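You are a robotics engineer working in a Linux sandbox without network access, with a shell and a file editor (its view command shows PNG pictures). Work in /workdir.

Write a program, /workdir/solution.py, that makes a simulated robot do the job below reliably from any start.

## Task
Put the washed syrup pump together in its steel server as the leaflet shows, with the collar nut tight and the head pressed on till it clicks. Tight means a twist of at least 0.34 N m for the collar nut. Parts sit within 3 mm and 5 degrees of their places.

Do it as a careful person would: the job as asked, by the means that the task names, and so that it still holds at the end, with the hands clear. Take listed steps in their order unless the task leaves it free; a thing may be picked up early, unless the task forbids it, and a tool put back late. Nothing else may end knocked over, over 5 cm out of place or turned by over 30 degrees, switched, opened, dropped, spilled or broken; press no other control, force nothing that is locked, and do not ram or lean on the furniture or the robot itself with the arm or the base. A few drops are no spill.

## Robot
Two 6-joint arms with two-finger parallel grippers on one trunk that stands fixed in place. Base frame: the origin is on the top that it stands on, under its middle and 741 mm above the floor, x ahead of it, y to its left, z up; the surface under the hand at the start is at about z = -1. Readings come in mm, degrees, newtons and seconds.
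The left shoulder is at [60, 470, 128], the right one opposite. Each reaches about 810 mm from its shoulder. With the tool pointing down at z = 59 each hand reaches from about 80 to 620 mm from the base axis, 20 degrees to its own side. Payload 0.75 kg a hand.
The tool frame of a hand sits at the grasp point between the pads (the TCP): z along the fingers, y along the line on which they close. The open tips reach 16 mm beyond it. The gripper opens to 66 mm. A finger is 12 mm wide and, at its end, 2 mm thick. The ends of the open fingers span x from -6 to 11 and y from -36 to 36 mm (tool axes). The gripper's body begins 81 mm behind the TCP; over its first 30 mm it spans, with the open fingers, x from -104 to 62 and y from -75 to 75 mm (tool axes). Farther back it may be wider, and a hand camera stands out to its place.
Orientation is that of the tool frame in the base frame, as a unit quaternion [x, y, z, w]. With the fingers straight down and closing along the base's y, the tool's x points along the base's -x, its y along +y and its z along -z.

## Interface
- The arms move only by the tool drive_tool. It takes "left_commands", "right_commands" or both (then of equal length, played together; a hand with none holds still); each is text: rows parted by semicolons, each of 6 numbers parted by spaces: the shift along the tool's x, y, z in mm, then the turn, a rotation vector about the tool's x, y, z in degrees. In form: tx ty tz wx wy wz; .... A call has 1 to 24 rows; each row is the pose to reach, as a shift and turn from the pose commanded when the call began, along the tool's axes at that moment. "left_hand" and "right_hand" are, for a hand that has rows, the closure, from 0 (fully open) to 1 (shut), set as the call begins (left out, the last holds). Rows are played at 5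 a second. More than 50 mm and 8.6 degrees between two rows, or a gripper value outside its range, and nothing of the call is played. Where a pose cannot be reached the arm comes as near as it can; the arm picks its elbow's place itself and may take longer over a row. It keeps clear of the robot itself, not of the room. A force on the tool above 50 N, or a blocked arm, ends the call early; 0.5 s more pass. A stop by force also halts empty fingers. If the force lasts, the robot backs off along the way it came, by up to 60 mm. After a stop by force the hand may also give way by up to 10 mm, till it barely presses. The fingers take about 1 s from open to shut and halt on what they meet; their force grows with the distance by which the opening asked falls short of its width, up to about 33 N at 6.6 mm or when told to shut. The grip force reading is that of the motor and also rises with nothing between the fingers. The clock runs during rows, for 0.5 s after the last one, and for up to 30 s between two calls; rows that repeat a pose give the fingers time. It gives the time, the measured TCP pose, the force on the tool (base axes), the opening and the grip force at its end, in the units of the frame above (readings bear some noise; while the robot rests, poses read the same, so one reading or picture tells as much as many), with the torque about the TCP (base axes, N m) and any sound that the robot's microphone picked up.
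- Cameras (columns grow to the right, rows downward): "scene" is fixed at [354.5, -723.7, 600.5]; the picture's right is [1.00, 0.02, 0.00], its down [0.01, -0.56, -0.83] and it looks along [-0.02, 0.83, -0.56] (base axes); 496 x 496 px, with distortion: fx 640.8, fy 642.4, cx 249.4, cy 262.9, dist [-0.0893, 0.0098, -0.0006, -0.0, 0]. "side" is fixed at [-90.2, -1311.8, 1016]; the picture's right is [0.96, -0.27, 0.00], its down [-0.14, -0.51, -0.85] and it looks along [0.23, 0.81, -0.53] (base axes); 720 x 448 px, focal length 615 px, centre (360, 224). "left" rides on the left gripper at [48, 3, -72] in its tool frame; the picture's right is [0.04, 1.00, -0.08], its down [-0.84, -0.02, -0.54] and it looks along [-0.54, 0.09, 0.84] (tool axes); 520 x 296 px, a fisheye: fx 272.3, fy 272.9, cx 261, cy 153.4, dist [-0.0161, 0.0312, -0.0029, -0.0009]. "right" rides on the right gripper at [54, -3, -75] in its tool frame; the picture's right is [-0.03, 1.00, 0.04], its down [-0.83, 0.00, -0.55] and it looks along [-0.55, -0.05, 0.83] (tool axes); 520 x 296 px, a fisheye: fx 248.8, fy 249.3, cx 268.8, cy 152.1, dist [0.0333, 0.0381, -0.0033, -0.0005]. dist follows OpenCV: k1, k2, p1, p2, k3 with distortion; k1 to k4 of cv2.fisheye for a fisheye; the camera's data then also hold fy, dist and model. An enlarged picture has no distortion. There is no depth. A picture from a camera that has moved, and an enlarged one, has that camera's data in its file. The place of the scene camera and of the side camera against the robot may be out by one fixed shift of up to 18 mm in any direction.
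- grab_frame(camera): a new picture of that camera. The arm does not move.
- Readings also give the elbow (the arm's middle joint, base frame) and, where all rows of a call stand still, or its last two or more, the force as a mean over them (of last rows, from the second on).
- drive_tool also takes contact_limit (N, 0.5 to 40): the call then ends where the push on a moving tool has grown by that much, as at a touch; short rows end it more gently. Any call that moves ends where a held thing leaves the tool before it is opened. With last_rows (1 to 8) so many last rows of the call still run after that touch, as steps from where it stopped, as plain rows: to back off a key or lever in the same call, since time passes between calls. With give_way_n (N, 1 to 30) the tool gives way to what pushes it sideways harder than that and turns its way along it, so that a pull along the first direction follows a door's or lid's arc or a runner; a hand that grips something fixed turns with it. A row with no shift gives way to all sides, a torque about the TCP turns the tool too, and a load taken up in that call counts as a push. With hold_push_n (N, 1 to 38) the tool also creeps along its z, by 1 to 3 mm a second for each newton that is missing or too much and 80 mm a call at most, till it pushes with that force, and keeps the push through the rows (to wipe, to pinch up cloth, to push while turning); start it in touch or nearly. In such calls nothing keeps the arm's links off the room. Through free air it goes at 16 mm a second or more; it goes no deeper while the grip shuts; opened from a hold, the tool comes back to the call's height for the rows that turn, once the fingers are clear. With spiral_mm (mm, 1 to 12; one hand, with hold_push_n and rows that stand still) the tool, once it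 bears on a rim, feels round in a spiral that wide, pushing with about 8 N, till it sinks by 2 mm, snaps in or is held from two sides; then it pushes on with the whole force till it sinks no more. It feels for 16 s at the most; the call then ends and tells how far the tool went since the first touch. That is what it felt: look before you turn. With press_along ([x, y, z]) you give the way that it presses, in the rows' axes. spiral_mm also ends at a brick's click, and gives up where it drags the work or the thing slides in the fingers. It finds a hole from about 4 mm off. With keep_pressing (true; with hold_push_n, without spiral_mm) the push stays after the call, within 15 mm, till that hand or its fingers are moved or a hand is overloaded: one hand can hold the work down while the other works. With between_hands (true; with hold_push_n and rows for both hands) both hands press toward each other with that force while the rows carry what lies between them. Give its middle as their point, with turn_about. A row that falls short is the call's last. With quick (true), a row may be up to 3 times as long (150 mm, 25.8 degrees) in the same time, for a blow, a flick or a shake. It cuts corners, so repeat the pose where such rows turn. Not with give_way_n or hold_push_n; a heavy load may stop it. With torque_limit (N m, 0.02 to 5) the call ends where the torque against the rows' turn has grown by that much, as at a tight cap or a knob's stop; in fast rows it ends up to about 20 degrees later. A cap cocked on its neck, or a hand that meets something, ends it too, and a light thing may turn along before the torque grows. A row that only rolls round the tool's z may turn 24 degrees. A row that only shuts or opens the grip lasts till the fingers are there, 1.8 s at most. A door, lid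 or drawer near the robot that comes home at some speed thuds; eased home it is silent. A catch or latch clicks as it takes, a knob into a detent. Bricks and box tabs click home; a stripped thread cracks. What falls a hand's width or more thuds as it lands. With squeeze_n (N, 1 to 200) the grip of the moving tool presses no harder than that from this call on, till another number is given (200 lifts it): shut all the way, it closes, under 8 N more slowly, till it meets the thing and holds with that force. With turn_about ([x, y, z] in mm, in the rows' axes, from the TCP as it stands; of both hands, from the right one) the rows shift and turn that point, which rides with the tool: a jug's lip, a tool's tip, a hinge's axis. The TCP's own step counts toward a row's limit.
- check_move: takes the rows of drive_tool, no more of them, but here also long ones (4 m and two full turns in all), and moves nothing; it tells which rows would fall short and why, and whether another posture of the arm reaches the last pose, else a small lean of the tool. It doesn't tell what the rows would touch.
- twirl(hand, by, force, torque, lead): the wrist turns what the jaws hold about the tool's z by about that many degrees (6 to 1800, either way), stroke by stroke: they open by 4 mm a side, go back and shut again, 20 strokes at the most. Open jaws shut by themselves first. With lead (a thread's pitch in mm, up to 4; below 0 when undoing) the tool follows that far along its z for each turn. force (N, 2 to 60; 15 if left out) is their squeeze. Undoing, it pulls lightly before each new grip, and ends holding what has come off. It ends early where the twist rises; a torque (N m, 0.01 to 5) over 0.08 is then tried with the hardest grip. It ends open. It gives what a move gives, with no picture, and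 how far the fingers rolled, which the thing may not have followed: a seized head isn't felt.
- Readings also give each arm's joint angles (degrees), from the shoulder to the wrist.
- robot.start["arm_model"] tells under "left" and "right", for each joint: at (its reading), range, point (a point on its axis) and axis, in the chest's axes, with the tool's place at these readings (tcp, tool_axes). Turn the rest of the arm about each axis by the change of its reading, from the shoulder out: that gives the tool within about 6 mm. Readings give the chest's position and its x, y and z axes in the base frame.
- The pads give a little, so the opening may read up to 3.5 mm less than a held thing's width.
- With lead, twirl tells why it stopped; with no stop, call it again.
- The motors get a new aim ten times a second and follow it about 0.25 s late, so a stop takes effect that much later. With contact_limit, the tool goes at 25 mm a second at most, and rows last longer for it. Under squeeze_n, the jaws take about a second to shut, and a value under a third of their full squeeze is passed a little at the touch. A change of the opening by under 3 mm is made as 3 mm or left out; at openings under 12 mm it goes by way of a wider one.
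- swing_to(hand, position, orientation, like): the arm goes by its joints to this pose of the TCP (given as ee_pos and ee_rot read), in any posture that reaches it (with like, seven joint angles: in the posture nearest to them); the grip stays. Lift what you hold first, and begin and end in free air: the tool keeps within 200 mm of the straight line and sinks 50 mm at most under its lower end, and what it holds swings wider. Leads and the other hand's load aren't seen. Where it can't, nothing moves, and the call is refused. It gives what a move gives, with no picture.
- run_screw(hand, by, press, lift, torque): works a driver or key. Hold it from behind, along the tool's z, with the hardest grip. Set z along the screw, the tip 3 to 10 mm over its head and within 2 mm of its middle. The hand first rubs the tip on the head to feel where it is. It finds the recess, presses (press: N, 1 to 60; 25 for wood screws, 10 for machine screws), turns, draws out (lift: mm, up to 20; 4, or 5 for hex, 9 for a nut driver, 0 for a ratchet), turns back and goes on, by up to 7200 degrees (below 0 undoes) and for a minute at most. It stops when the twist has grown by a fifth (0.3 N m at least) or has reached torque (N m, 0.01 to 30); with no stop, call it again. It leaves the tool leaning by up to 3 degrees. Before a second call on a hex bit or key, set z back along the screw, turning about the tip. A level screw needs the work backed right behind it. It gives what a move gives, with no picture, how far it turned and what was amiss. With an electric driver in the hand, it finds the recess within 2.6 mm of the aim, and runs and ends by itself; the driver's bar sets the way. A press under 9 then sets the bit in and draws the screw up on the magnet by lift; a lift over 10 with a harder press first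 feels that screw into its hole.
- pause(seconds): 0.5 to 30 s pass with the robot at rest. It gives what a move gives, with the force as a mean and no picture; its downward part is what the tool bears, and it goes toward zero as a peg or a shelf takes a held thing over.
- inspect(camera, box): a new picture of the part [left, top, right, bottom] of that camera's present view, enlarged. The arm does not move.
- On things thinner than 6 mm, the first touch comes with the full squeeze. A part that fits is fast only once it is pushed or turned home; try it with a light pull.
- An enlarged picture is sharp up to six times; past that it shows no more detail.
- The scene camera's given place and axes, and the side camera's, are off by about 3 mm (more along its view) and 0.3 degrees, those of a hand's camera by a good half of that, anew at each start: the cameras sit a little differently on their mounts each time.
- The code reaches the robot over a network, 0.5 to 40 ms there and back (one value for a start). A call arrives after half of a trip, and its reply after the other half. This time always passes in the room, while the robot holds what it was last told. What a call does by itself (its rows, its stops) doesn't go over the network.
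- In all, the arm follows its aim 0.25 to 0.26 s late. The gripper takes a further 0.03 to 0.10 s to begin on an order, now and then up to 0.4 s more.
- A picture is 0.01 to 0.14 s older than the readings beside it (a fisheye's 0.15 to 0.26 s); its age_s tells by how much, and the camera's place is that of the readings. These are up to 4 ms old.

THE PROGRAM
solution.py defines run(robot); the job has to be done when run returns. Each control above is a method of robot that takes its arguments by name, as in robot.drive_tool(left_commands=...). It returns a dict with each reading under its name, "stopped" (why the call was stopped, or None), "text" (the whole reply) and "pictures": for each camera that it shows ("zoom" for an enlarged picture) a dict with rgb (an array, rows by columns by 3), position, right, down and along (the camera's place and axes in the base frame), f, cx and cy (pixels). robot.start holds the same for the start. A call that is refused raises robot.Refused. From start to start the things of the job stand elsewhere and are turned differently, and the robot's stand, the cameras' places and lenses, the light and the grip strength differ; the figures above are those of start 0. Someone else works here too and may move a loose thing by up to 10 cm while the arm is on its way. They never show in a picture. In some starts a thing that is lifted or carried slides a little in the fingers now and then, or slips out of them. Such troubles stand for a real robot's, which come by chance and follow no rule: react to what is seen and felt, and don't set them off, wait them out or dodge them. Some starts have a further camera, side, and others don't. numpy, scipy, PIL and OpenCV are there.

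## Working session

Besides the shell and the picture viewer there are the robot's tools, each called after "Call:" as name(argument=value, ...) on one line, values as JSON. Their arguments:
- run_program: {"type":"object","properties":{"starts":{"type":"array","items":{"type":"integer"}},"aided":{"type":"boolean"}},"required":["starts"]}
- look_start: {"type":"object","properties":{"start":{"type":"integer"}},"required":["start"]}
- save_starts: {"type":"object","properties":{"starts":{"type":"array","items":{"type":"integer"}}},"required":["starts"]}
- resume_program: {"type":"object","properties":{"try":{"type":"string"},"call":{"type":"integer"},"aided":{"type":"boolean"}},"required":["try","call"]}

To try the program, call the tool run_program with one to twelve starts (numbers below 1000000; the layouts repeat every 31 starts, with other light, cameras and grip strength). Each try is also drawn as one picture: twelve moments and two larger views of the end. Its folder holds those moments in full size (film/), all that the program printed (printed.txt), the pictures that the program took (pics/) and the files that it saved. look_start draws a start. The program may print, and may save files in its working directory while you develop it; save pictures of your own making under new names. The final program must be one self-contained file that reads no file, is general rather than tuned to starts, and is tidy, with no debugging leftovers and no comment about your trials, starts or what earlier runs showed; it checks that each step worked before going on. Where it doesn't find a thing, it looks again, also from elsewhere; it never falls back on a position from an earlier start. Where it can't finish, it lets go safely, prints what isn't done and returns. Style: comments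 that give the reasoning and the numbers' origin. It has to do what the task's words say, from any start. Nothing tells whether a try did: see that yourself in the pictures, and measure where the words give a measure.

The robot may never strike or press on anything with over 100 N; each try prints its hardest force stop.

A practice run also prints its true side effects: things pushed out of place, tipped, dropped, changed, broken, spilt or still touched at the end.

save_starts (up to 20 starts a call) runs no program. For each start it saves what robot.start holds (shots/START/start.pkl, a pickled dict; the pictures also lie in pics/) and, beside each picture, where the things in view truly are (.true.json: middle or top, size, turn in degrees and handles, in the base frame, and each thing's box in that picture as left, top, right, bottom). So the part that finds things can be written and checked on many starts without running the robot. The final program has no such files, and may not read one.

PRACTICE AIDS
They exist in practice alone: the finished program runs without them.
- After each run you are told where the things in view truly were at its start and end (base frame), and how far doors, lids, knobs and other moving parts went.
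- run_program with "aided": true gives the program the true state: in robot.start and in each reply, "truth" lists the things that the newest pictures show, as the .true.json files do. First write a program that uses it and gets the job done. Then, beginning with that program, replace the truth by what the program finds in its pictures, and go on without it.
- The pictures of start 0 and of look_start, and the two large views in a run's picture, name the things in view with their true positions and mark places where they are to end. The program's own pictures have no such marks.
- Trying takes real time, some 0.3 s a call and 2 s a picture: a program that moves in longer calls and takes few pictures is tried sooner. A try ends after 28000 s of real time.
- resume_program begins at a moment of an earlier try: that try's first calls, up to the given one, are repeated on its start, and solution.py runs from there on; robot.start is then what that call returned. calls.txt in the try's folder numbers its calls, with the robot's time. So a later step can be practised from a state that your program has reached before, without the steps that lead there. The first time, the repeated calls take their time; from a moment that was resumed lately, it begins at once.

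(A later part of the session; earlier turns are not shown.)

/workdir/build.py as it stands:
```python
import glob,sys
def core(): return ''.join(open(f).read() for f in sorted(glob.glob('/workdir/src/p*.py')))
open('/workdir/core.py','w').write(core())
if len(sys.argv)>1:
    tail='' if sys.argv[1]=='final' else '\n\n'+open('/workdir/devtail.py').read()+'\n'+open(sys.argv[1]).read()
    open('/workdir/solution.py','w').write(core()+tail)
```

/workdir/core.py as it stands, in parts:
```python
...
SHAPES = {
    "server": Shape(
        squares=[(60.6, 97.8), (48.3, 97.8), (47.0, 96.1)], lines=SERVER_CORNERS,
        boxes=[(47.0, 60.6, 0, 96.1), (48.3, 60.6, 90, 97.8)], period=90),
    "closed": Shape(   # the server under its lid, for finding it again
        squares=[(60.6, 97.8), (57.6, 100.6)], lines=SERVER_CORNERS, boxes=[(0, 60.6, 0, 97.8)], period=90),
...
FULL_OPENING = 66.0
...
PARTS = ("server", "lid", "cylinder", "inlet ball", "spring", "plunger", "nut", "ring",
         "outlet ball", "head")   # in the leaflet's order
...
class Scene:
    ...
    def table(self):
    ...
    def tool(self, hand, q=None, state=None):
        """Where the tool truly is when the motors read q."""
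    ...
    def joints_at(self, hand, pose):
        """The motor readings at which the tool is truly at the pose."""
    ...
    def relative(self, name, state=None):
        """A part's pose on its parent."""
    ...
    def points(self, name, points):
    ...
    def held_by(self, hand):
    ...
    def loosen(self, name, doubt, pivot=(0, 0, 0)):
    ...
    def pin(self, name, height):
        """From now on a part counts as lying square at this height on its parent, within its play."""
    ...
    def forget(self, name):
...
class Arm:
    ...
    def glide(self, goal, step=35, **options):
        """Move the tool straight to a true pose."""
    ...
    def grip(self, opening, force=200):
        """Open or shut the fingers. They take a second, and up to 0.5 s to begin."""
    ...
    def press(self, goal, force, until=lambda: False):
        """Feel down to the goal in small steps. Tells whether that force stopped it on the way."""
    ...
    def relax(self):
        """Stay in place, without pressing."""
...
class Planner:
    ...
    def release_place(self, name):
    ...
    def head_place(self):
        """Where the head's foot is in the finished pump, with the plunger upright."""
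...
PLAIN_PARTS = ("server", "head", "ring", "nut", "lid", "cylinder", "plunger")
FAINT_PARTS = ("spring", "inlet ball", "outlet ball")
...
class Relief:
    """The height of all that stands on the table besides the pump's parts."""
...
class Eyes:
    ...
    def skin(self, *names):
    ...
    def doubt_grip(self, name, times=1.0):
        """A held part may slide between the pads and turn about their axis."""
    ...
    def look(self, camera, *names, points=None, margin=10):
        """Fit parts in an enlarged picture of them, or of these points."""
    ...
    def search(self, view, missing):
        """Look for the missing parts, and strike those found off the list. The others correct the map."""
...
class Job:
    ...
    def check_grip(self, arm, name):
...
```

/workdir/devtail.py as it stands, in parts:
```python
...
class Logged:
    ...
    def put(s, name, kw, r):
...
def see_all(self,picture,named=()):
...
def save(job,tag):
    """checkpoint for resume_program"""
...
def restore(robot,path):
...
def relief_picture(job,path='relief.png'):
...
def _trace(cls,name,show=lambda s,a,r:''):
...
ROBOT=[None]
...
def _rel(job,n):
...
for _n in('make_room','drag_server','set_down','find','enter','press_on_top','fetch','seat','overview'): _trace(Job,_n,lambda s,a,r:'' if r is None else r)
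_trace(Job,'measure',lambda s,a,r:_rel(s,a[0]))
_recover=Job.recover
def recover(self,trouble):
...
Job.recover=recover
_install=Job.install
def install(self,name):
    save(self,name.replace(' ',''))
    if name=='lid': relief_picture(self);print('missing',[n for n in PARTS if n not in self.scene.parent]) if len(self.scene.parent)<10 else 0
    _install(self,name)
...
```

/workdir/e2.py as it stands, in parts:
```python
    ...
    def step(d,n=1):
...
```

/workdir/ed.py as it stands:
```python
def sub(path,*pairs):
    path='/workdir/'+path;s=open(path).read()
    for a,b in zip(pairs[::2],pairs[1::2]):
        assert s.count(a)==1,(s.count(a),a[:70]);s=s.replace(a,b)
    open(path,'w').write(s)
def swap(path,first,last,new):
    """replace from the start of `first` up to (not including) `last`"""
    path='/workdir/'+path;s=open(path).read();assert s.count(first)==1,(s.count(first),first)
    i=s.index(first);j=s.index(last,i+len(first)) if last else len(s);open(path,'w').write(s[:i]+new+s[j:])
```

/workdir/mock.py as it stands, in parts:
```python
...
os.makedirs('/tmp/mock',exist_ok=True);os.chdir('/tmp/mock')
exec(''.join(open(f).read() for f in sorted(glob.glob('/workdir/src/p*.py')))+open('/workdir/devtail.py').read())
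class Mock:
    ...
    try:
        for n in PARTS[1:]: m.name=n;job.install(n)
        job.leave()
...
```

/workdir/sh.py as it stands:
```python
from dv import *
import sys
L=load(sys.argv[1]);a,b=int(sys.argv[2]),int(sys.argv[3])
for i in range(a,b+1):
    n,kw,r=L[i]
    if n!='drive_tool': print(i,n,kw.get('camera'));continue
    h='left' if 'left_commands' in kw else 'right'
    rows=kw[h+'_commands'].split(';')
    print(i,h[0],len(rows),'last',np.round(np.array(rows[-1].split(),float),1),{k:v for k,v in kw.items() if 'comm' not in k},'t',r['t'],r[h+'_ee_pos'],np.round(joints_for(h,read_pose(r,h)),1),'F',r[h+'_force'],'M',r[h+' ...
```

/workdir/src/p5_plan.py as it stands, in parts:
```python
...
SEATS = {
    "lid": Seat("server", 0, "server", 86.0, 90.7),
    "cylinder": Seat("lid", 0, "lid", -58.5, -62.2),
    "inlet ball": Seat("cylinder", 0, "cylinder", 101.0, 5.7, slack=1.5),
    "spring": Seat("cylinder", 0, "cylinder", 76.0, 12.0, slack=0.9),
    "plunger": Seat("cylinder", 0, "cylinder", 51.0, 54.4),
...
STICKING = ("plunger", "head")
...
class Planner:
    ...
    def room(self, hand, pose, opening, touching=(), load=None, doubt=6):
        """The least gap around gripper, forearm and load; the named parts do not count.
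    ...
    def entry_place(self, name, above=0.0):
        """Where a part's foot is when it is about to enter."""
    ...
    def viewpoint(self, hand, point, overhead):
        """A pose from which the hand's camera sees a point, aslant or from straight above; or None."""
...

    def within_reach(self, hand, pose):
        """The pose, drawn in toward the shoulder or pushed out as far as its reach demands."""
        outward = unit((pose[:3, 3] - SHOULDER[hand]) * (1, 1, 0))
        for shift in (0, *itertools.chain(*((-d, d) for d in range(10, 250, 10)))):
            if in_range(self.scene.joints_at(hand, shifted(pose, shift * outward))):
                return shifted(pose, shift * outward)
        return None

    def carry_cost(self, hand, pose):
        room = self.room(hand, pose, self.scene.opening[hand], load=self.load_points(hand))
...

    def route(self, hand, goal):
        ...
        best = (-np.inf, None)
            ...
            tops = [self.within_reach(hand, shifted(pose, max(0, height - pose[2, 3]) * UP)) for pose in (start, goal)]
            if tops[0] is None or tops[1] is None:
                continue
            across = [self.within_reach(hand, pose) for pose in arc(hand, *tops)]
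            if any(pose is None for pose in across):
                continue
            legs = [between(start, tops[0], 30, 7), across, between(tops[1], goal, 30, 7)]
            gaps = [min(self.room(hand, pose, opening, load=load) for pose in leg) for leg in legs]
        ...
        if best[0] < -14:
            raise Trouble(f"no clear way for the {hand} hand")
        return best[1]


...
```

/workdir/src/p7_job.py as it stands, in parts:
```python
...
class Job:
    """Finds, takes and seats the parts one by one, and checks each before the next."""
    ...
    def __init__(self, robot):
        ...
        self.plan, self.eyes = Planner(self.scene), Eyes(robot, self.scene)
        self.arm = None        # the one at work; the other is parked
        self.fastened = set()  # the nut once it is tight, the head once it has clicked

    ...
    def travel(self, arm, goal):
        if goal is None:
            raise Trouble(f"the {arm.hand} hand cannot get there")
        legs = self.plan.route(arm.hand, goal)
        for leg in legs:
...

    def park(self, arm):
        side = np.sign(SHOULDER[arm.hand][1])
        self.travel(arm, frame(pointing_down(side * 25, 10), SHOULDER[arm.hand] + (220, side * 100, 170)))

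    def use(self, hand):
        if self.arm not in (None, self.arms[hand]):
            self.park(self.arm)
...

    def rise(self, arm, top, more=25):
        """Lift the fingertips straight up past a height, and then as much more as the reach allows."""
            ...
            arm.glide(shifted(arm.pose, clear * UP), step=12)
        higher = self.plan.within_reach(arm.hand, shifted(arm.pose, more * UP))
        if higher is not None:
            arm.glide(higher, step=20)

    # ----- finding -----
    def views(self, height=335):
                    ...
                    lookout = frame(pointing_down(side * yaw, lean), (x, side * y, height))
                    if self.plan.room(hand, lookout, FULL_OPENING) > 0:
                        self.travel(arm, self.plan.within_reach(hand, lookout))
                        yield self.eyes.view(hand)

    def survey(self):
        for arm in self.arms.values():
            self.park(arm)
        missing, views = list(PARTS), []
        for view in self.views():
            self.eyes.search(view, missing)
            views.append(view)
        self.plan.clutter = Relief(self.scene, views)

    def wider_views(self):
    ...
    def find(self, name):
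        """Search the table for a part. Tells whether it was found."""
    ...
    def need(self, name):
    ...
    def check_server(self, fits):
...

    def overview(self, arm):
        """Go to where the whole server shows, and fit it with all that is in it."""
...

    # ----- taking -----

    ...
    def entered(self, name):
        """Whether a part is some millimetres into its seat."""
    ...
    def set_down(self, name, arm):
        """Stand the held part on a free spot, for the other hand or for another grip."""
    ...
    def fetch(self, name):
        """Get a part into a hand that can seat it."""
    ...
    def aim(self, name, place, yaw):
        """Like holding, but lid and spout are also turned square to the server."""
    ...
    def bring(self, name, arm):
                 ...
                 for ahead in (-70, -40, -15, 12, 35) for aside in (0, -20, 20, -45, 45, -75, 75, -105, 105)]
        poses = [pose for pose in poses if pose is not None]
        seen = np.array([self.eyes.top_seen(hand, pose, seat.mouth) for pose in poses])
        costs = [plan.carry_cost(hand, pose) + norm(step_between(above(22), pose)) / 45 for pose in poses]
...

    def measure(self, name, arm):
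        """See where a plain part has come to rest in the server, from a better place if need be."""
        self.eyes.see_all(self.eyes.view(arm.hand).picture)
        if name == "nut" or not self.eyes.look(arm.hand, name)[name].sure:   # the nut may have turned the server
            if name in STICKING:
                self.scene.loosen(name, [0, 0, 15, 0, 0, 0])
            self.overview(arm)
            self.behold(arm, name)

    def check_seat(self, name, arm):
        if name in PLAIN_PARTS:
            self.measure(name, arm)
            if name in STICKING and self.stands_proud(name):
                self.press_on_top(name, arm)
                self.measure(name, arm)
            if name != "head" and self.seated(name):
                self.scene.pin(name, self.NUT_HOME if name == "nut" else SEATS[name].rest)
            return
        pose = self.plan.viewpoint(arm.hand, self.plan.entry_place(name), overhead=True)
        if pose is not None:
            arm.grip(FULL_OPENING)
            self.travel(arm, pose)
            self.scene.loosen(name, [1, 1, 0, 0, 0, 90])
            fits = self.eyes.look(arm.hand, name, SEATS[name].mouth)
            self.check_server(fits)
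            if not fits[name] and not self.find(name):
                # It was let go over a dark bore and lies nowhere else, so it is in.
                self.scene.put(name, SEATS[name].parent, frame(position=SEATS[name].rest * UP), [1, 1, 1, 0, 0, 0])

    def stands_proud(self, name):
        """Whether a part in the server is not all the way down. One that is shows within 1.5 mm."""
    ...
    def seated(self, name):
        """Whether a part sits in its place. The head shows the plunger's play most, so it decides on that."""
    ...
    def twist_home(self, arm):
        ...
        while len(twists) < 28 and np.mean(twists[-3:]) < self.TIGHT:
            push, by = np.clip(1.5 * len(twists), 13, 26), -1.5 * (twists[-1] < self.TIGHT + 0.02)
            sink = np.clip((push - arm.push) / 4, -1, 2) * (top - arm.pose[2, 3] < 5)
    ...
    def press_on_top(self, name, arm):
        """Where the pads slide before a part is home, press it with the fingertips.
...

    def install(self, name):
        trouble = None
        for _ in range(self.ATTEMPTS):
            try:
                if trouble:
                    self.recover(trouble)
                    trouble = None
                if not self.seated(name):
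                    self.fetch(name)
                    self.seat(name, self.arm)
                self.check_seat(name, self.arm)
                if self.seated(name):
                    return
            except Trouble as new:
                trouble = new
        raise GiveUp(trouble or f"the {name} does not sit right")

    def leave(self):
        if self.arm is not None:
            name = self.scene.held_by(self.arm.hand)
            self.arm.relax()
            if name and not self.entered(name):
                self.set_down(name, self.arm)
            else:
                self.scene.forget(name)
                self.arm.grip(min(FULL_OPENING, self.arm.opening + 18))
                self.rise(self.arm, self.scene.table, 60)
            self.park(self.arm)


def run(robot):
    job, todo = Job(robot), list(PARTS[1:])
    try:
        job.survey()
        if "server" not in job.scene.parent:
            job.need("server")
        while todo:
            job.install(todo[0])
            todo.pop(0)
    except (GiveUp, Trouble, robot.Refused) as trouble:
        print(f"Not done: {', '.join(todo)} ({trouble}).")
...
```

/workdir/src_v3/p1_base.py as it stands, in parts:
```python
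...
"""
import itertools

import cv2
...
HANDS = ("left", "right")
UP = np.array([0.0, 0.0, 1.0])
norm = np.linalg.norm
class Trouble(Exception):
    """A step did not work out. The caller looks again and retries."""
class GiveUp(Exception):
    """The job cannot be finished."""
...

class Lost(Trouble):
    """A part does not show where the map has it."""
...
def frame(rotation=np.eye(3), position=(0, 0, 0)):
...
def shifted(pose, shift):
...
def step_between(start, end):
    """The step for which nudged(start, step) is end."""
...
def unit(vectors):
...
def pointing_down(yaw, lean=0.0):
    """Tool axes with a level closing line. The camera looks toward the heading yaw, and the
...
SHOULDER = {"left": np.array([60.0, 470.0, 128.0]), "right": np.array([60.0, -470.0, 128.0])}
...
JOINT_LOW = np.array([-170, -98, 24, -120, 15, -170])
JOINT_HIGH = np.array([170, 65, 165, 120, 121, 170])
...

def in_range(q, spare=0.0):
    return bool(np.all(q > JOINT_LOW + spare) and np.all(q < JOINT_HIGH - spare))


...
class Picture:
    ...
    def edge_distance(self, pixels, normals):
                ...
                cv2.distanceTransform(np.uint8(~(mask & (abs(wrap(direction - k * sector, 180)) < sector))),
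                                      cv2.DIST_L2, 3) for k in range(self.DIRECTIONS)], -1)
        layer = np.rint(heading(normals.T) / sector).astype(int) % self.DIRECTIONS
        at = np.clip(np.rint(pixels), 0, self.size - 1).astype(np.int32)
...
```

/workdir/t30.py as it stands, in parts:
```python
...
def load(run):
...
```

```bash
cd /workdir && python3 - <<'E'
from ed import *
sub('src/p1_base.py','''class Lost(Trouble):''','''class NoWay(Trouble):
    """The map shows no clear way for a hand."""


class Lost(Trouble):''','''for k in range(self.DIRECTIONS)], -1)
''','''for k in range(self.DIRECTIONS)], -1).clip(0, self.size[0])
''','''def in_range(q, spare=0.0):
    return bool(np.all(q > JOINT_LOW + spare) and np.all(q < JOINT_HIGH - spare))
''','''def in_range(q):
    """Whether these joints, counted from the waist on, are within their ranges."""
    return bool(np.all((q > JOINT_LOW[:len(q)]) & (q < JOINT_HIGH[:len(q)])))
''')
swap('src/p5_plan.py','    def within_reach(','    def carry_cost','''    def within_reach(self, hand, pose):
        """The pose, drawn in or pushed out as far as the arm's reach demands, and tilted as its wrist does."""
        outward = unit((pose[:3, 3] - SHOULDER[hand]) * (1, 1, 0))
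        postures = (self.scene.joints_at(hand, shifted(pose, shift * outward))
                    for shift in sorted(range(-240, 241, 10), key=abs))
        q = next((q for q in postures if in_range(q[:3])), self.scene.joints_at(hand, pose))
        return self.scene.tool(hand, np.clip(q, JOINT_LOW, JOINT_HIGH))

''')
sub('src/p5_plan.py','''            if tops[0] is None or tops[1] is None:
                continue
''','','''            if any(pose is None for pose in across):
                continue
''','','raise Trouble(f"no clear way','raise NoWay(f"no clear way')
sub('src/p7_job.py','''        if goal is None:
            raise Trouble(f"the {arm.hand} hand cannot get there")
''','','''        higher = self.plan.within_reach(arm.hand, shifted(arm.pose, more * UP))
        if higher is not None:
            arm.glide(higher, step=20)
''','''        arm.glide(self.plan.within_reach(arm.hand, shifted(arm.pose, more * UP)), step=20)
''','''                    if self.plan.room(hand, lookout, FULL_OPENING) > 0:
                        self.travel(arm, self.plan.within_reach(hand, lookout))
                        yield self.eyes.view(hand)
''','''                    if self.plan.room(hand, lookout, FULL_OPENING) > 0:
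                        with contextlib.suppress(NoWay):
                            self.travel(arm, self.plan.within_reach(hand, lookout))
                            yield self.eyes.view(hand)
''','''        poses = [pose for pose in poses if pose is not None]
''','','''        for arm in self.arms.values():
            self.park(arm)
        missing, views = list(PARTS), []
        for view in self.views():
            self.eyes.search(view, missing)
            views.append(view)
        self.plan.clutter = Relief(self.scene, views)
''','''        """Map the parts and all else on the table."""
        for hand in HANDS:
            self.park(self.use(hand))
        missing, views = [name for name in PARTS if name not in self.scene.parent], []
        for view in self.views():
            self.eyes.search(view, missing)
            views.append(view)
        self.plan.clutter = Relief(self.scene, views)
        if "server" in missing:
            self.need("server")
''','''        self.arm = None        # the one at work; the other is parked
        self.fastened = set()  # the nut''','''        self.arm = self.arms["left"]   # the one at work; the other is parked
        self.fastened = set()          # the nut''','''if self.arm not in (None, self.arms[hand]):''','''if self.arm.hand != hand:''',
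'''        self.travel(arm, frame(pointing_down(side * 25, 10), SHOULDER[arm.hand] + (220, side * 100, 170)))
''','''        pose = frame(pointing_down(side * 25, 10), SHOULDER[arm.hand] + (220, side * 100, 170))
        if norm(step_between(arm.pose, pose)) > 20:
            self.travel(arm, pose)
''','np.clip(1.5 * len(twists), 13, 26)','np.clip(2 * len(twists), 13, 26)')
swap('src/p7_job.py','    def measure(self','    def stands_proud','''    def measure(self, name, arm):
        """Look for a part in its seat, from a better place if need be. Tells whether it shows there."""
        if name in FAINT_PARTS:
            self.look_from(arm, self.plan.entry_place(name), overhead=True)
            self.scene.loosen(name, [1, 1, 0, 0, 0, 90])
            fits = self.eyes.look(arm.hand, name, SEATS[name].mouth)
            self.check_server(fits)
            return bool(fits[name])
        self.eyes.see_all(self.eyes.view(arm.hand).picture)
        if name != "nut" and self.eyes.look(arm.hand, name)[name].sure:   # the nut may have turned the server
            return True
        if name in STICKING:
            self.scene.loosen(name, [0, 0, 15, 0, 0, 0])
        self.overview(arm)
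        return bool(self.eyes.look(arm.hand, name)[name])

    def check_seat(self, name, arm):
        scene, seat, expected = self.scene, SEATS[name], self.scene.relative(name)
        if not self.measure(name, arm) and not self.find(name):
            # It was let go in its seat and lies nowhere else, so it is glare or a dark bore that hides it.
            scene.put(name, seat.parent, expected, [1, 1, 1, 0, 0, 0])
        if name in STICKING and scene.parent[name] == seat.parent and self.stands_proud(name):
            self.press_on_top(name, arm)
            self.measure(name, arm)
        if name in scene.PLAY and self.seated(name):
            scene.pin(name, self.NUT_HOME if name == "nut" else seat.rest)

''')
swap('src/p7_job.py','    def overview(self','    # ----- taking','''    def look_from(self, arm, point, overhead):
        pose = self.plan.viewpoint(arm.hand, point, overhead)
        if pose is not None:
            arm.grip(FULL_OPENING)
            self.travel(arm, pose)

    def overview(self, arm):
        """Go to where the whole server shows, and fit it with all that is in it."""
        stack = self.scene.stack("server")
        top = self.eyes.skin(*stack)[:, 2].max() - self.scene.table
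        self.look_from(arm, self.scene.points("server", (top + SHAPES["server"].height) / 2 * UP), overhead=False)
        self.check_server(self.eyes.look(arm.hand, *(name for name in stack if name in PLAIN_PARTS)))

''')
swap('src/p7_job.py','    def install(self','','''    def install(self, name):
        if not self.seated(name):
            self.fetch(name)
            self.seat(name, self.arm)
        self.check_seat(name, self.arm)
        if not self.seated(name):
            raise Trouble(f"the {name} does not sit right")

    def persist(self, step, *arguments):
        """Do a step, and after a trouble again from where things stand then."""
        trouble = None
        for _ in range(self.ATTEMPTS):
            try:
                if trouble:
                    self.recover(trouble)
                return step(*arguments)
            except Trouble as new:
                trouble = new
        raise GiveUp(trouble)

    def leave(self):
        """Stand what is still in the hand on the table, unless it is in its seat, and park."""
        arm, name = self.arm, self.scene.held_by(self.arm.hand)
        arm.relax()
        if name and not self.entered(name):
            self.set_down(name, arm)
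        else:
            self.scene.forget(name)
            arm.grip(min(FULL_OPENING, arm.opening + 18))
            self.rise(arm, self.scene.table, 60)
        self.park(arm)


def run(robot):
    job, todo = Job(robot), list(PARTS[1:])
    try:
        job.persist(job.survey)
        while todo:
            job.persist(job.install, todo[0])
            todo.pop(0)
    except (GiveUp, robot.Refused) as trouble:
        print(f"Not done: {', '.join(todo)} ({trouble}).")
    try:
        job.leave()
    except (Trouble, robot.Refused) as trouble:
        print(f"The hand is not parked ({trouble}).")
''')
sub('src/p1_base.py','import itertools\n','import contextlib\nimport itertools\n')
swap('devtail.py','_install=Job.install','','''_persist=Job.persist
def persist(self,step,name=None):
    if name is None: return _persist(self,step)
    save(self,name.replace(' ',''))
    if name=='lid': relief_picture(self);print('missing',[n for n in PARTS if n not in self.scene.parent]) if len(self.scene.parent)<10 else 0
    _persist(self,step,name)
    if name=='head': print('DONE calls',ROBOT[0].n,'cpu',round(time.process_time()),_rel(self,'head'))
Job.persist=persist
def go_on(robot,path,name,last='head'):
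    job=restore(robot,f"{path}/ck_{name.replace(' ','')}.pkl")
    for n in PARTS[PARTS.index(name):PARTS.index(last)+1]: job.persist(job.install,n)
    job.leave()
''')
sub('devtail.py',"_trace(Job,'measure',lambda s,a,r:_rel(s,a[0]))","_trace(Job,'measure',lambda s,a,r:f'{r} '+_rel(s,a[0]))")
sub('mock.py','job.install(n)','job.persist(job.install,n)')
E
grep -h -A1 "seat inlet\|seat spring\|seat outlet" runs/03[34]*/dev.txt | grep '^  #' | cut -c1-100 | head -50; timeout 550 python3 mock.py 034_start42
```

```text
  #251 r cyl:94/128/0.7 inl:100/96/0.2
  #321 r cyl:95/128/0.6 spr:80/224/1.4
  #686 l plu:70/56/1.2 nut:100/53/1.0 rin:100/36/2.6 out:100/96/0.1
  #225 r cyl:86/128/0.8 inl:100/96/0.4
  #273 r cyl:90/128/0.8 spr:74/206/2.4
  #644 r nut:100/62/0.5 plu:71/56/0.8 out:100/96/0.1
  #299 r cyl:93/100/0.5 inl:100/96/0.3
  #350 l cyl:95/128/1.8 spr:75/224/1.3
  #748 r nut:100/62/0.4 plu:75/56/0.8 out:100/96/0.2
  #239 r cyl:97/118/0.6 inl:98/96/0.3
  #650 r plu:89/56/0.5 nut:100/53/1.2 out:100/96/0.2
  #267 r cyl:85/128/0.6 inl:100/96/0.6
  #318 r cyl:85/128/0.6 spr:64/224/1.2
  #735 r nut:100/68/0.7 plu:80/56/0.8 out:100/96/0.1
  #244 r cyl:91/128/1.4 inl:100/96/0.2
  #285 l cyl:93/111/0.9 inl:100/96/0.4
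  #329 l cyl:88/101/0.9 spr:73/224/1.5
  #748 l plu:84/56/1.2 nut:96/51/1.3 out:100/96/0.1
  #248 r cyl:95/128/0.9 inl:100/96/0.4
  #345 r cyl:94/128/0.5 spr:71/224/1.0
  #706 r nut:100/68/0.8 plu:66/56/0.7 out:100/96/0.0
  #215 r cyl:94/128/0.6 inl:100/96/0.1
  #654 r nut:100/68/1.0 plu:71/56/0.7 out:100/96/0.3
  #247 r cyl:96/128/0.6 inl:100/96/0.4
  #735 r nut:100/68/0.9 plu:80/56/0.9 rin:91/54/0.6 out:100/96/0.0
  #218 r cyl:91/122/0.6 inl:100/96/0.2
  #264 r cyl:95/124/1.2 spr:77/223/2.0
  #738 r nut:100/57/0.9 plu:75/56/0.6 out:100/96/0.2
  #206 l cyl:90/128/1.2 inl:100/96/0.3
  #249 l cyl:84/128/0.9 spr:75/224/1.6
  #574 l nut:100/54/0.8 plu:86/56/0.7 out:100/96/0.2
  #286 l cyl:95/108/0.9 inl:100/96/0.1
  #342 l cyl:95/98/1.6 spr:73/224/0.9
  #707 l nut:100/60/1.0 plu:80/56/0.4 rin:93/43/1.2 out:100/96/0.2
  #255 l cyl:92/120/0.4 inl:90/96/0.1
  #302 l cyl:95/122/0.6 spr:71/224/1.0
  #639 l plu:95/56/0.7 nut:100/49/1.2 out:100/96/0.1Traceback (most recent call last):
  File "/workdir/mock.py", line 55, in <module>
    for n in PARTS[1:]: m.name=n;job.persist(job.install,n)
                                 ~~~~~~~~~~~^^^^^^^^^^^^^^^
  File "<string>", line 2506, in persist
  File "<string>", line 2352, in persist
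  File "<string>", line 2339, in install
  File "<string>", line 2472, in g
  File "<string>", line 2021, in fetch
  File "<string>", line 2472, in g
  File "<string>", line 1921, in take
  File "<string>", line 1786, in use
  File "<string>", line 1782, in park
  File "<string>", line 1776, in travel
  File "<string>", line 964, in follow
  File "<string>", line 935, in play
  File "<string>", line 2401, in call
  File "/workdir/mock.py", line 17, in drive_tool
    if not in_range(q,-4): dlog('  RANGE',q);s.bad+=1
           ~~~~~~~~^^^^^^
TypeError: in_range() takes 1 positional argument but 2 were given
```

```bash
cd /workdir && python3 - <<'E'
from ed import *
sub('mock.py','if not in_range(q,-4):','if (q<JOINT_LOW-4).any() or (q>JOINT_HIGH+4).any():')
sub('src/p7_job.py','''            # It was let go in its seat and lies nowhere else, so it is glare or a dark bore that hides it.
''','''            # It was let go in its seat, so glare or a dark bore may hide it.
            print(f"The {name} shows neither in its seat nor on the table; it is taken to be in.")
''','''            self.press_on_top(name, arm)
''','''            self.press_on_top(name, self.use(arm.hand))
''')
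E
timeout 550 python3 mock.py 034_start42; grep CK runs/034_start42/dev.txt runs/034_start37/dev.txt
cat > e12.py <<'E'
def pp(self,arm):
    goal = self.aim("plunger", self.plan.release_place("plunger"), arm.yaw)
    arm.press(shifted(goal, 25 * UP), 36);arm.relax();self.eyes.doubt_grip("plunger");self.eyes.look(arm.hand, "plunger")
Job.press_plunger=pp
def run(robot): go_on(robot,'034_start37','plunger','plunger')
E
python3 build.py e12.py
```

```text
DONE calls 526 cpu 51 z 88.0 off [0. 0.] tilt 0.0 yaw 0.0
034_start42 bad 0 t 51 relays ['lid'] ['right [0, 136.0, -44.0]']
runs/034_start42/dev.txt:CK lid call 52
runs/034_start42/dev.txt:CK cylinder call 148
runs/034_start42/dev.txt:CK inletball call 211
runs/034_start42/dev.txt:CK spring call 247
runs/034_start42/dev.txt:CK plunger call 301
runs/034_start42/dev.txt:CK nut call 410
runs/034_start42/dev.txt:CK ring call 643
runs/034_start42/dev.txt:CK outletball call 698
runs/034_start42/dev.txt:CK head call 735
runs/034_start37/dev.txt:CK lid call 57
runs/034_start37/dev.txt:CK cylinder call 151
runs/034_start37/dev.txt:CK inletball call 214
runs/034_start37/dev.txt:CK spring call 248
runs/034_start37/dev.txt:CK plunger call 345
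runs/034_start37/dev.txt:CK nut call 408
runs/034_start37/dev.txt:CK ring call 616
runs/034_start37/dev.txt:CK outletball call 666
runs/034_start37/dev.txt:CK head call 706
```

Call:
resume_program(try="034_start37", call=345, aided=true)

```text
start 37: the program ran to its end; ended at 622 s after 105 calls; force stops 0; side effects: none; picture: runs/035_start37/film.png
truly, at the start (base frame, mm): syrup server middle [416.0, -204.0, 43.0], turned -78.0 degrees; server lid middle [285.0, 200.0, 9.0], turned -1.0 degrees; pump cylinder middle [439.0, -37.0, 44.0], turned -106.0 degrees; valve ball middle [284.0, -303.0, 1.0], turned -89.0 degrees; pump spring middle [456.0, 229.0, 16.0], turned 146.0 degrees; pump plunger middle [226.0, 48.0, 45.0], turned 72.0 degrees; portion ring middle [224.0, -265.0, 1.0], turned -176.0 degrees; valve ball middle [501.0, -94.0, 1.0], turned 75.0 degrees; collar nut middle [391.0, -353.0, 5.0], turned -83.0 degrees; pump head middle [324.0, 63.0, 9.0], turned -164.0 degrees; ball rest middle [267.0, -64.0, -2.0], turned -86.0 degrees; leaflet middle [554.0, -539.0, 128.0], turned -90.0 degrees; scrap tray middle [298.0, -401.0, 5.0], turned -62.0 degrees; letter tile middle [344.0, 315.0, 2.0], turned -40.0 degrees; letter tile middle [268.0, 333.0, 2.0], turned -134.0 degrees; leaflet middle [678.0, -65.0, 128.0], turned -90.0 degrees
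truly, at the end (base frame, mm): syrup server middle [416.0, -204.0, 43.0], turned -78.0 degrees; server lid middle [417.0, -204.0, 98.0], turned -78.0 degrees; pump cylinder middle [417.0, -204.0, 72.0], turned -117.0 degrees; valve ball middle [417.0, -204.0, 34.0], turned -7.0 degrees; pump spring middle [417.0, -204.0, 56.0], turned 149.0 degrees; pump plunger middle [417.0, -204.0, 128.0], turned 47.0 degrees; portion ring middle [224.0, -265.0, 1.0], turned -176.0 degrees; valve ball middle [501.0, -94.0, 1.0], turned 75.0 degrees; collar nut middle [391.0, -353.0, 5.0], turned -83.0 degrees; pump head middle [324.0, 63.0, 9.0], turned -164.0 degrees; letter tile middle [324.0, 466.0, 2.0], turned -77.0 degrees; letter tile middle [210.0, 465.0, 2.0], turned -129.0 degrees; letter tile middle [253.0, 419.0, 2.0], turned -35.0 degrees; letter board middle [352.0, 703.0, 2.0], turned -89.0 degrees; scrap tray middle [298.0, -401.0, 5.0], turned -62.0 degrees; letter tile middle [419.0, 458.0, 2.0], turned -54.0 degrees
```

```bash
cd /workdir && tail -24 runs/035_start37/dev.txt | cut -c1-170; cat > e12.py <<'E'
def ph(self,arm):
    goal = self.aim("head", self.plan.head_place() - 5 * UP, arm.yaw)
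    arm.press(goal, 6);arm.relax()
    self.check_grip(arm, "head");Job.press_head=_ph
_ph=Job.press_head
Job.press_head=ph
def run(robot): go_on(robot,'034_start37','head')
E
python3 build.py e12.py
```

```text
  #20 r plu:59/194/1.2 hea:85/180/1.0 cyl:42/156/0.2! ser:92/71/1.6 lid:58/65/0.6
  #21 r plu:80/194/0.4 cyl:67/159/0.4 ser:95/66/0.9 lid:65/66/1.2
#21 check_mouth plunger off [-14.48 -45.    21.33] tilt 0.4 lean 14.9 mid [ 3.91 -0.06  5.57] 
  #25 r plu:88/193/1.0 cyl:76/106/0.7 lid:76/63/0.9 ser:98/48/1.0
#25 check_mouth plunger off [-0.64  0.07  5.39] tilt 0.1 lean 15.0 mid [ 3.79 -0.06  5.78] 
  #27 r plu:88/193/0.6 cyl:71/106/1.7 lid:79/63/0.7 ser:100/47/0.8
#27 check_mouth plunger off [-0.23  0.09  3.26] tilt 0.1 lean 15.0 mid [ 3.72 -0.06  5.9 ] 
#50 press firm True miss [ 0.1   0.18  1.2   0.29 -0.41 -0.06] F [1.7, 0.0, 16.1] 
  #51 r plu:86/193/0.1 cyl:73/108/0.6 lid:78/63/0.8 ser:100/46/2.9
#51 check_mouth plunger off [ 1.22  0.29 -3.94] tilt 0.5 lean 15.0 mid [ 3.67 -0.07  5.97] 
#51 enter plunger  
#63 press firm False miss [ 0.35  0.41  0.34  0.22 -0.08 -0.  ] F [1.4, 1.6, 26.5] 
  #65 r plu:86/131/1.0 cyl:82/120/1.7 lid:68/63/1.4
#68 seat plunger  
  #69 r hea:83/183/1.2 plu:58/149/1.4 cyl:33/93/0.5! ser:95/42/2.8
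  #70 r plu:85/141/0.6 cyl:77/115/0.5 lid:77/39/1.7
#70 measure plunger True z 76.5 off [ 0.61 -0.04] tilt 0.6 yaw 43.6 
  #74 r plu:79/161/0.8 cyl:82/114/1.3 lid:69/58/1.5
#94 press firm True miss [ 1.15  0.93  9.08  0.29 -0.55 -0.22] F [5.0, 3.6, 48.0] 
#98 press_on_top plunger  
  #99 r hea:83/183/0.5 plu:61/138/0.7 cyl:48/126/1.3 ser:99/67/2.6 lid:66/58/1.0
  #100 r plu:62/138/3.2 cyl:77/126/1.7 lid:45/58/1.4!
#100 measure plunger True z 50.8 off [-0.05  0.39] tilt 0.2 yaw 43.6 
#100 check_seat plunger z 54.4 off [0. 0.] tilt 0.0 yaw 0.0 seated True TRUE [([417.0, -204.0, 128.0], 47.0, 0, [77.0, 178.0])] 
```

Call:
resume_program(try="034_start37", call=706, aided=true)

```text
start 37: the program crashed; ended at 1184 s after 161 calls; force stops 1, the hardest at 52 N; side effects: pump head is still touched; picture: runs/036_start37/film.png
truly, at the start (base frame, mm): syrup server middle [416.0, -204.0, 43.0], turned -78.0 degrees; server lid middle [285.0, 200.0, 9.0], turned -1.0 degrees; pump cylinder middle [439.0, -37.0, 44.0], turned -106.0 degrees; valve ball middle [284.0, -303.0, 1.0], turned -89.0 degrees; pump spring middle [456.0, 229.0, 16.0], turned 146.0 degrees; pump plunger middle [226.0, 48.0, 45.0], turned 72.0 degrees; portion ring middle [224.0, -265.0, 1.0], turned -176.0 degrees; valve ball middle [501.0, -94.0, 1.0], turned 75.0 degrees; collar nut middle [391.0, -353.0, 5.0], turned -83.0 degrees; pump head middle [324.0, 63.0, 9.0], turned -164.0 degrees; ball rest middle [267.0, -64.0, -2.0], turned -86.0 degrees; leaflet middle [554.0, -539.0, 128.0], turned -90.0 degrees; scrap tray middle [298.0, -401.0, 5.0], turned -62.0 degrees; letter tile middle [344.0, 315.0, 2.0], turned -40.0 degrees; letter tile middle [268.0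, 333.0, 2.0], turned -134.0 degrees; leaflet middle [678.0, -65.0, 128.0], turned -90.0 degrees
truly, at the end (base frame, mm): syrup server middle [418.0, -200.0, 43.0], turned -79.0 degrees; server lid middle [418.0, -200.0, 98.0], turned -79.0 degrees; pump cylinder middle [418.0, -200.0, 72.0], turned -119.0 degrees; pump plunger middle [417.0, -200.0, 128.0], turned 45.0 degrees; portion ring middle [243.0, -266.0, 1.0], turned -177.0 degrees; valve ball middle [501.0, -94.0, 1.0], turned 75.0 degrees; collar nut middle [418.0, -200.0, 114.0], turned 67.0 degrees; pump head middle [440.0, -193.0, 195.0], turned 102.0 degrees; ball rest middle [267.0, -64.0, -2.0], turned -86.0 degrees; scrap tray middle [298.0, -401.0, 5.0], turned -62.0 degrees; leaflet middle [678.0, -65.0, 128.0], turned -90.0 degrees; letter tile middle [324.0, 466.0, 2.0], turned -77.0 degrees; letter tile middle [210.0, 465.0, 2.0], turned -129.0 degrees; letter tile middle [253.0, 419.0, 2.0], turned -35.0 degrees; letter board middle [352.0, 703.0, 2.0], turned -89.0 degrees; letter tile middle [419.0, 458.0, 2.0], turned -54.0 degrees
#19 None TROUBLE the fingers missed the head
#52 head TROUBLE the head has shifted
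#65 head TROUBLE the head has shifted
#77 head TROUBLE the head has shifted
#88 head TROUBLE the server is not where it was
#112 head TROUBLE the server is not where it was
#135 head TROUBLE the server is not where it was
Traceback (most recent call last):
  File "solution.py", line 2523, in run
    def run(robot): go_on(robot,'034_start37','head')
                    ~~~~~^^^^^^^^^^^^^^^^^^^^^^^^^^^^
  File "solution.py", line 2514, in go_on
    for n in PARTS[PARTS.index(name):PARTS.index(last)+1]: job.persist(job.install,n)
                                                           ~~~~~~~~~~~^^^^^^^^^^^^^^^
  File "solution.py", line 2509, in persist
    _persist(self,step,name)
    ~~~~~~~~^^^^^^^^^^^^^^^^
  File "solution.py", line 2356, in persist
    raise GiveUp(trouble)
<run_path>.GiveUp: the server is not where it was
```

```bash
cd /workdir && tail -28 runs/036_start37/dev.txt | cut -c1-170
```

```text
#118 fetch head  
  #121 r hea:92/154/0.1
  #122 r hea:83/154/1.3 plu:63/93/1.5 nut:84/91/1.9 rin:31/87/0.8! ser:98/43/3.3
  #123 r hea:91/154/0.5 plu:77/93/3.4 rin:15/89/3.1! nut:96/54/1.7
#123 check_mouth head off [ 11.61 -20.42  22.4 ] tilt 0.6 lean 7.7 mid [-2.93  0.01  4.62] 
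  #126 r hea:92/153/0.8 rin:20/74/3.5! plu:90/61/1.0
#126 check_mouth head off [ 6.14  3.45 11.82] tilt 1.3 lean 8.0 mid [-2.91  0.01  4.66] 
  #135 r hea:93/153/0.3 rin:13/68/2.2! plu:90/21/0.5
#135 check_mouth raised Lost('the server is not where it was')
#135 enter raised Lost('the server is not where it was')
#135 seat raised Lost('the server is not where it was')
TROUBLE head the server is not where it was
  #140 confirm right server 1 score 0.57 err 170 share 0.22 n 89 sur 1.2 False
  #142 confirm scene server 1 score 0.61 err 197 share 0.25 n 89 sur 2.0 False
  #143 confirm scene server 1 score 0.58 err 343 share 0.27 n 89 sur 2.5 False
  #144 confirm scene server 1 score 0.57 err 13 share 0.82 n 144 sur 3.9 True
#144 find server True 
#144 fetch head  
  #147 r hea:92/153/0.2
  #148 r hea:82/154/1.2 plu:60/93/1.5 rin:32/79/2.1! nut:90/68/1.6 ser:98/44/3.0
  #149 r hea:90/154/0.4 plu:73/96/3.2 rin:20/87/2.8! nut:95/55/1.6
#149 check_mouth head off [ 15.1  -20.3   21.69] tilt 0.5 lean 7.7 mid [-2.94  0.01  4.61] 
  #152 r hea:93/153/0.8 rin:18/73/3.1! plu:93/56/1.2
#152 check_mouth head off [ 5.5   1.73 10.12] tilt 1.0 lean 8.0 mid [-2.91  0.01  4.63] 
  #161 r hea:91/153/0.2 rin:7/68/0.9! plu:95/20/2.0
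#161 check_mouth raised Lost('the server is not where it was')
#161 enter raised Lost('the server is not where it was')
#161 seat raised Lost('the server is not where it was')
```

```bash
cd /workdir && cat > t38.py <<'E'
exec(open('/workdir/t30.py').read())
for run in sys.argv[1:]:
    for i,(n,kw,r) in enumerate(load(run)):
        if r.get('stopped') and 'torque grew' not in r['stopped']: print(run,i,r['stopped'])
E
python3 t38.py 036_start37 032_start44 032_start32; grep -h "stopped stopped" runs/0[01]*/dev.txt runs/0[01]*/printed.txt 2>/dev/null | cut -c1-200 | head; head -30 runs/036_start37/dev.txt | cut -c1-170; python3 sh.py 036_start37 1 20 | cut -c1-200
```

```text
032_start44 967 stopped in row 2 (right hand): the force on the tool passed its limit at 57 N (the readings are from after the stop); the commanded pose is now the measured one
032_start32 327 stopped in row 6 (right hand): the arm was blocked (hand on something outside); the commanded pose is now the measured one
CK head call 0
#0 direct head ['right', 77.0, 10] 
  #5 r hea:94/168/3.3
  #7 r hea:94/171/0.8
  #9 r hea:96/167/0.7
#19 take raised Trouble('the fingers missed the head')
#19 fetch raised Trouble('the fingers missed the head')
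TROUBLE None the fingers missed the head
#24 direct head ['right', 107.0, 10] 
  #29 r hea:96/163/4.5
  #31 r hea:98/168/2.8
  #33 r hea:96/163/1.0
  #42 r hea:91/155/2.1
#42 take head right open 42.8 lean/twist [ 7.7 -3.5] mid [-2.82 -0.    4.71] 
#42 fetch head  
  #46 r hea:88/155/0.3
  #47 r hea:76/154/0.6 plu:0/0/0.0!
  #48 r hea:87/154/0.3 plu:0/0/0.0!
#48 check_mouth head off [66.89 -4.81 46.69] tilt 2.9 lean 7.5 mid [-2.81 -0.    4.62] 
  #52 r hea:86/155/0.4 plu:75/96/1.9 rin:29/55/0.3! ser:98/48/1.7 nut:100/45/0.8
#52 check_mouth head off [47.68 17.7  39.74] tilt 5.7 lean 7.5 mid [-2.88  0.    4.65] 
#52 enter raised Trouble('the head has shifted')
#52 seat raised Trouble('the head has shifted')
TROUBLE head the head has shifted
#55 fetch head  
  #59 r hea:92/154/0.1
  #60 r hea:80/154/0.8 plu:0/0/0.0!
  #61 r hea:90/154/0.7 ser:100/40/1.0 plu:38/32/1.5!
#61 check_mouth head off [54.4  -8.54 59.07] tilt 8.1 lean 7.5 mid [-2.87 -0.01  4.67] 
  #65 r hea:84/154/0.2 plu:88/96/1.9 rin:23/87/2.0! ser:100/48/0.7 nut:98/49/0.6
1 r 5 last [0. 0. 0. 0. 0. 0.] {'squeeze_n': 200, 'right_hand': 0.045454545454545414} t 1002.2 [447.9, -204.1, 237.0] [ 31.7  31.4  43.    7.  113.2  41.9] F [4.5, 3.3, 2.0] M [0.0, -0.06, -0.03] o 63
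2 r 19 last [ 174.   193.2  126.9    3.1  -15.4 -101.9] {} t 1006.6 [285.1, 11.4, 138.7] [ 64.7  30.5  63.2   0.6  78.2 -28.6] F [2.6, 7.5, 2.1] M [-0.11, 0.03, 0.0] o 63.0  
3 r 4 last [ 1.  -8.9 -2.4  0.4  0.4  1.5] {} t 1007.9 [290.0, 9.9, 141.9] [ 64.3  30.5  62.6   0.4  78.7 -28.5] F [-1.2, -3.1, -3.1] M [0.14, -0.04, -0.02] o 63.0  
4 grab_frame right
5 inspect right
6 r 7 last [ 2.4 -4.6 70.2 -0.1 -0.3  1.3] {} t 1010.1 [297.2, 17.2, 87.4] [ 63.9  33.6  68.    0.5  69.2 -27.8] F [-3.9, -6.5, -0.1] M [-0.12, 0.08, 0.04] o 63.0  
7 inspect right
8 r 6 last [ 5.3 -6.6 26.  -0.1  1.5  1.4] {} t 1012.0 [307.4, 17.6, 62.0] [ 63.1  36.7  67.3   0.1  67.8 -26.7] F [-2.9, -5.1, -1.2] M [-0.05, 0.04, 0.03] o 63.0  
9 inspect right
10 r 8 last [ 2.6 -5.5 16.9 -0.5  0.7  1.6] {} t 1014.3 [314.7, 16.7, 45.4] [ 62.2  38.8  66.8   0.4  67.  -26.2] F [-3.9, -6.4, 0.0] M [0.07, -0.05, -0.01] o 63.0  
11 r 4 last [ 6.4 -0.6  9.7 -0.4  1.3  1.1] {} t 1015.6 [316.0, 14.9, 39.8] [ 62.1  39.2  67.1   0.3  66.7 -25.2] F [0.3, 1.6, 2.0] M [-0.12, 0.1, 0.03] o 63.0  
12 r 4 last [-4.7 -2.8  3.7  0.2 -0.5  1. ] {} t 1017.0 [318.4, 15.7, 30.8] [ 61.8  40.6  66.3   0.4  66.7 -24.8] F [-3.6, -6.5, 0.8] M [-0.11, 0.07, 0.04] o 63.0  
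13 r 4 last [ 0.7 -1.1  3.5  0.2  0.8  0.8] {} t 1018.3 [321.1, 17.2, 28.3] [ 61.8  41.5  65.1  -0.1  67.2 -23.2] F [-3.8, -7.7, 0.0] M [0.11, -0.06, -0.02] o 63.0  
14 r 4 last [ 0.4  1.3  9.  -0.5  0.5  0.8] {} t 1019.6 [320.2, 17.0, 19.4] [ 61.9  42.7  64.7   0.1  67.4 -22.7] F [-4.4, -7.1, 0.4] M [0.07, -0.06, 0.07] o 63.0  
15 r 4 last [-2.4 -0.3  3.6 -0.1 -0.1  0.8] {} t 1021.0 [322.6, 19.6, 15.7] [ 61.8  43.6  63.8  -0.2  67.2 -21.6] F [-5.0, -7.3, -0.4] M [0.15, -0.03, -0.03] o 63.0  
16 r 4 last [-1.5  0.6  4.  -0.3 -0.   0.2] {} t 1022.3 [321.6, 22.3, 12.7] [ 61.9  44.2  63.3   0.4  67.  -21.6] F [-0.4, -0.9, 1.2] M [-0.15, 0.03, -0.02] o 63.0  
17 r 4 last [-1.1 -1.2  3.2  0.2  0.   0.1] {} t 1023.6 [322.3, 22.5, 11.2] [ 61.9  44.4  63.1   0.3  67.  -21.3] F [-5.6, -8.0, 1.8] M [-0.01, -0.02, -0.03] o 62.7  
18 r 4 last [-2.3 -0.5  1.3  0.1 -0.3 -0. ] {} t 1025.0 [325.1, 26.6, 11.2] [ 61.8  45.1  61.8   0.2  67.  -21. ] F [-1.9, -3.8, 2.5] M [-0.15, 0.02, 0.01] o 63.0  
19 r 5 last [0. 0. 0. 0. 0. 0.] {'squeeze_n': 200, 'right_hand': 1.0} t 1026.9 [326.3, 26.5, 10.9] [ 61.7  45.3  61.5   0.3  67.2 -21.2] F [-2.1, -3.2, 1.9] M [-0.16, -0.02, 0.01] o 38.6  
20 r 2 last [ 6.4  2.2  1.  -0.2  0.5 -0.1] {} t 1027.8 [326.0, 26.4, 10.8] [ 61.7  44.8  62.5   0.3  66.1 -21.9] F [5.5, 9.2, 6.2] M [0.05, -0.12, 0.1] o 38.6  
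```

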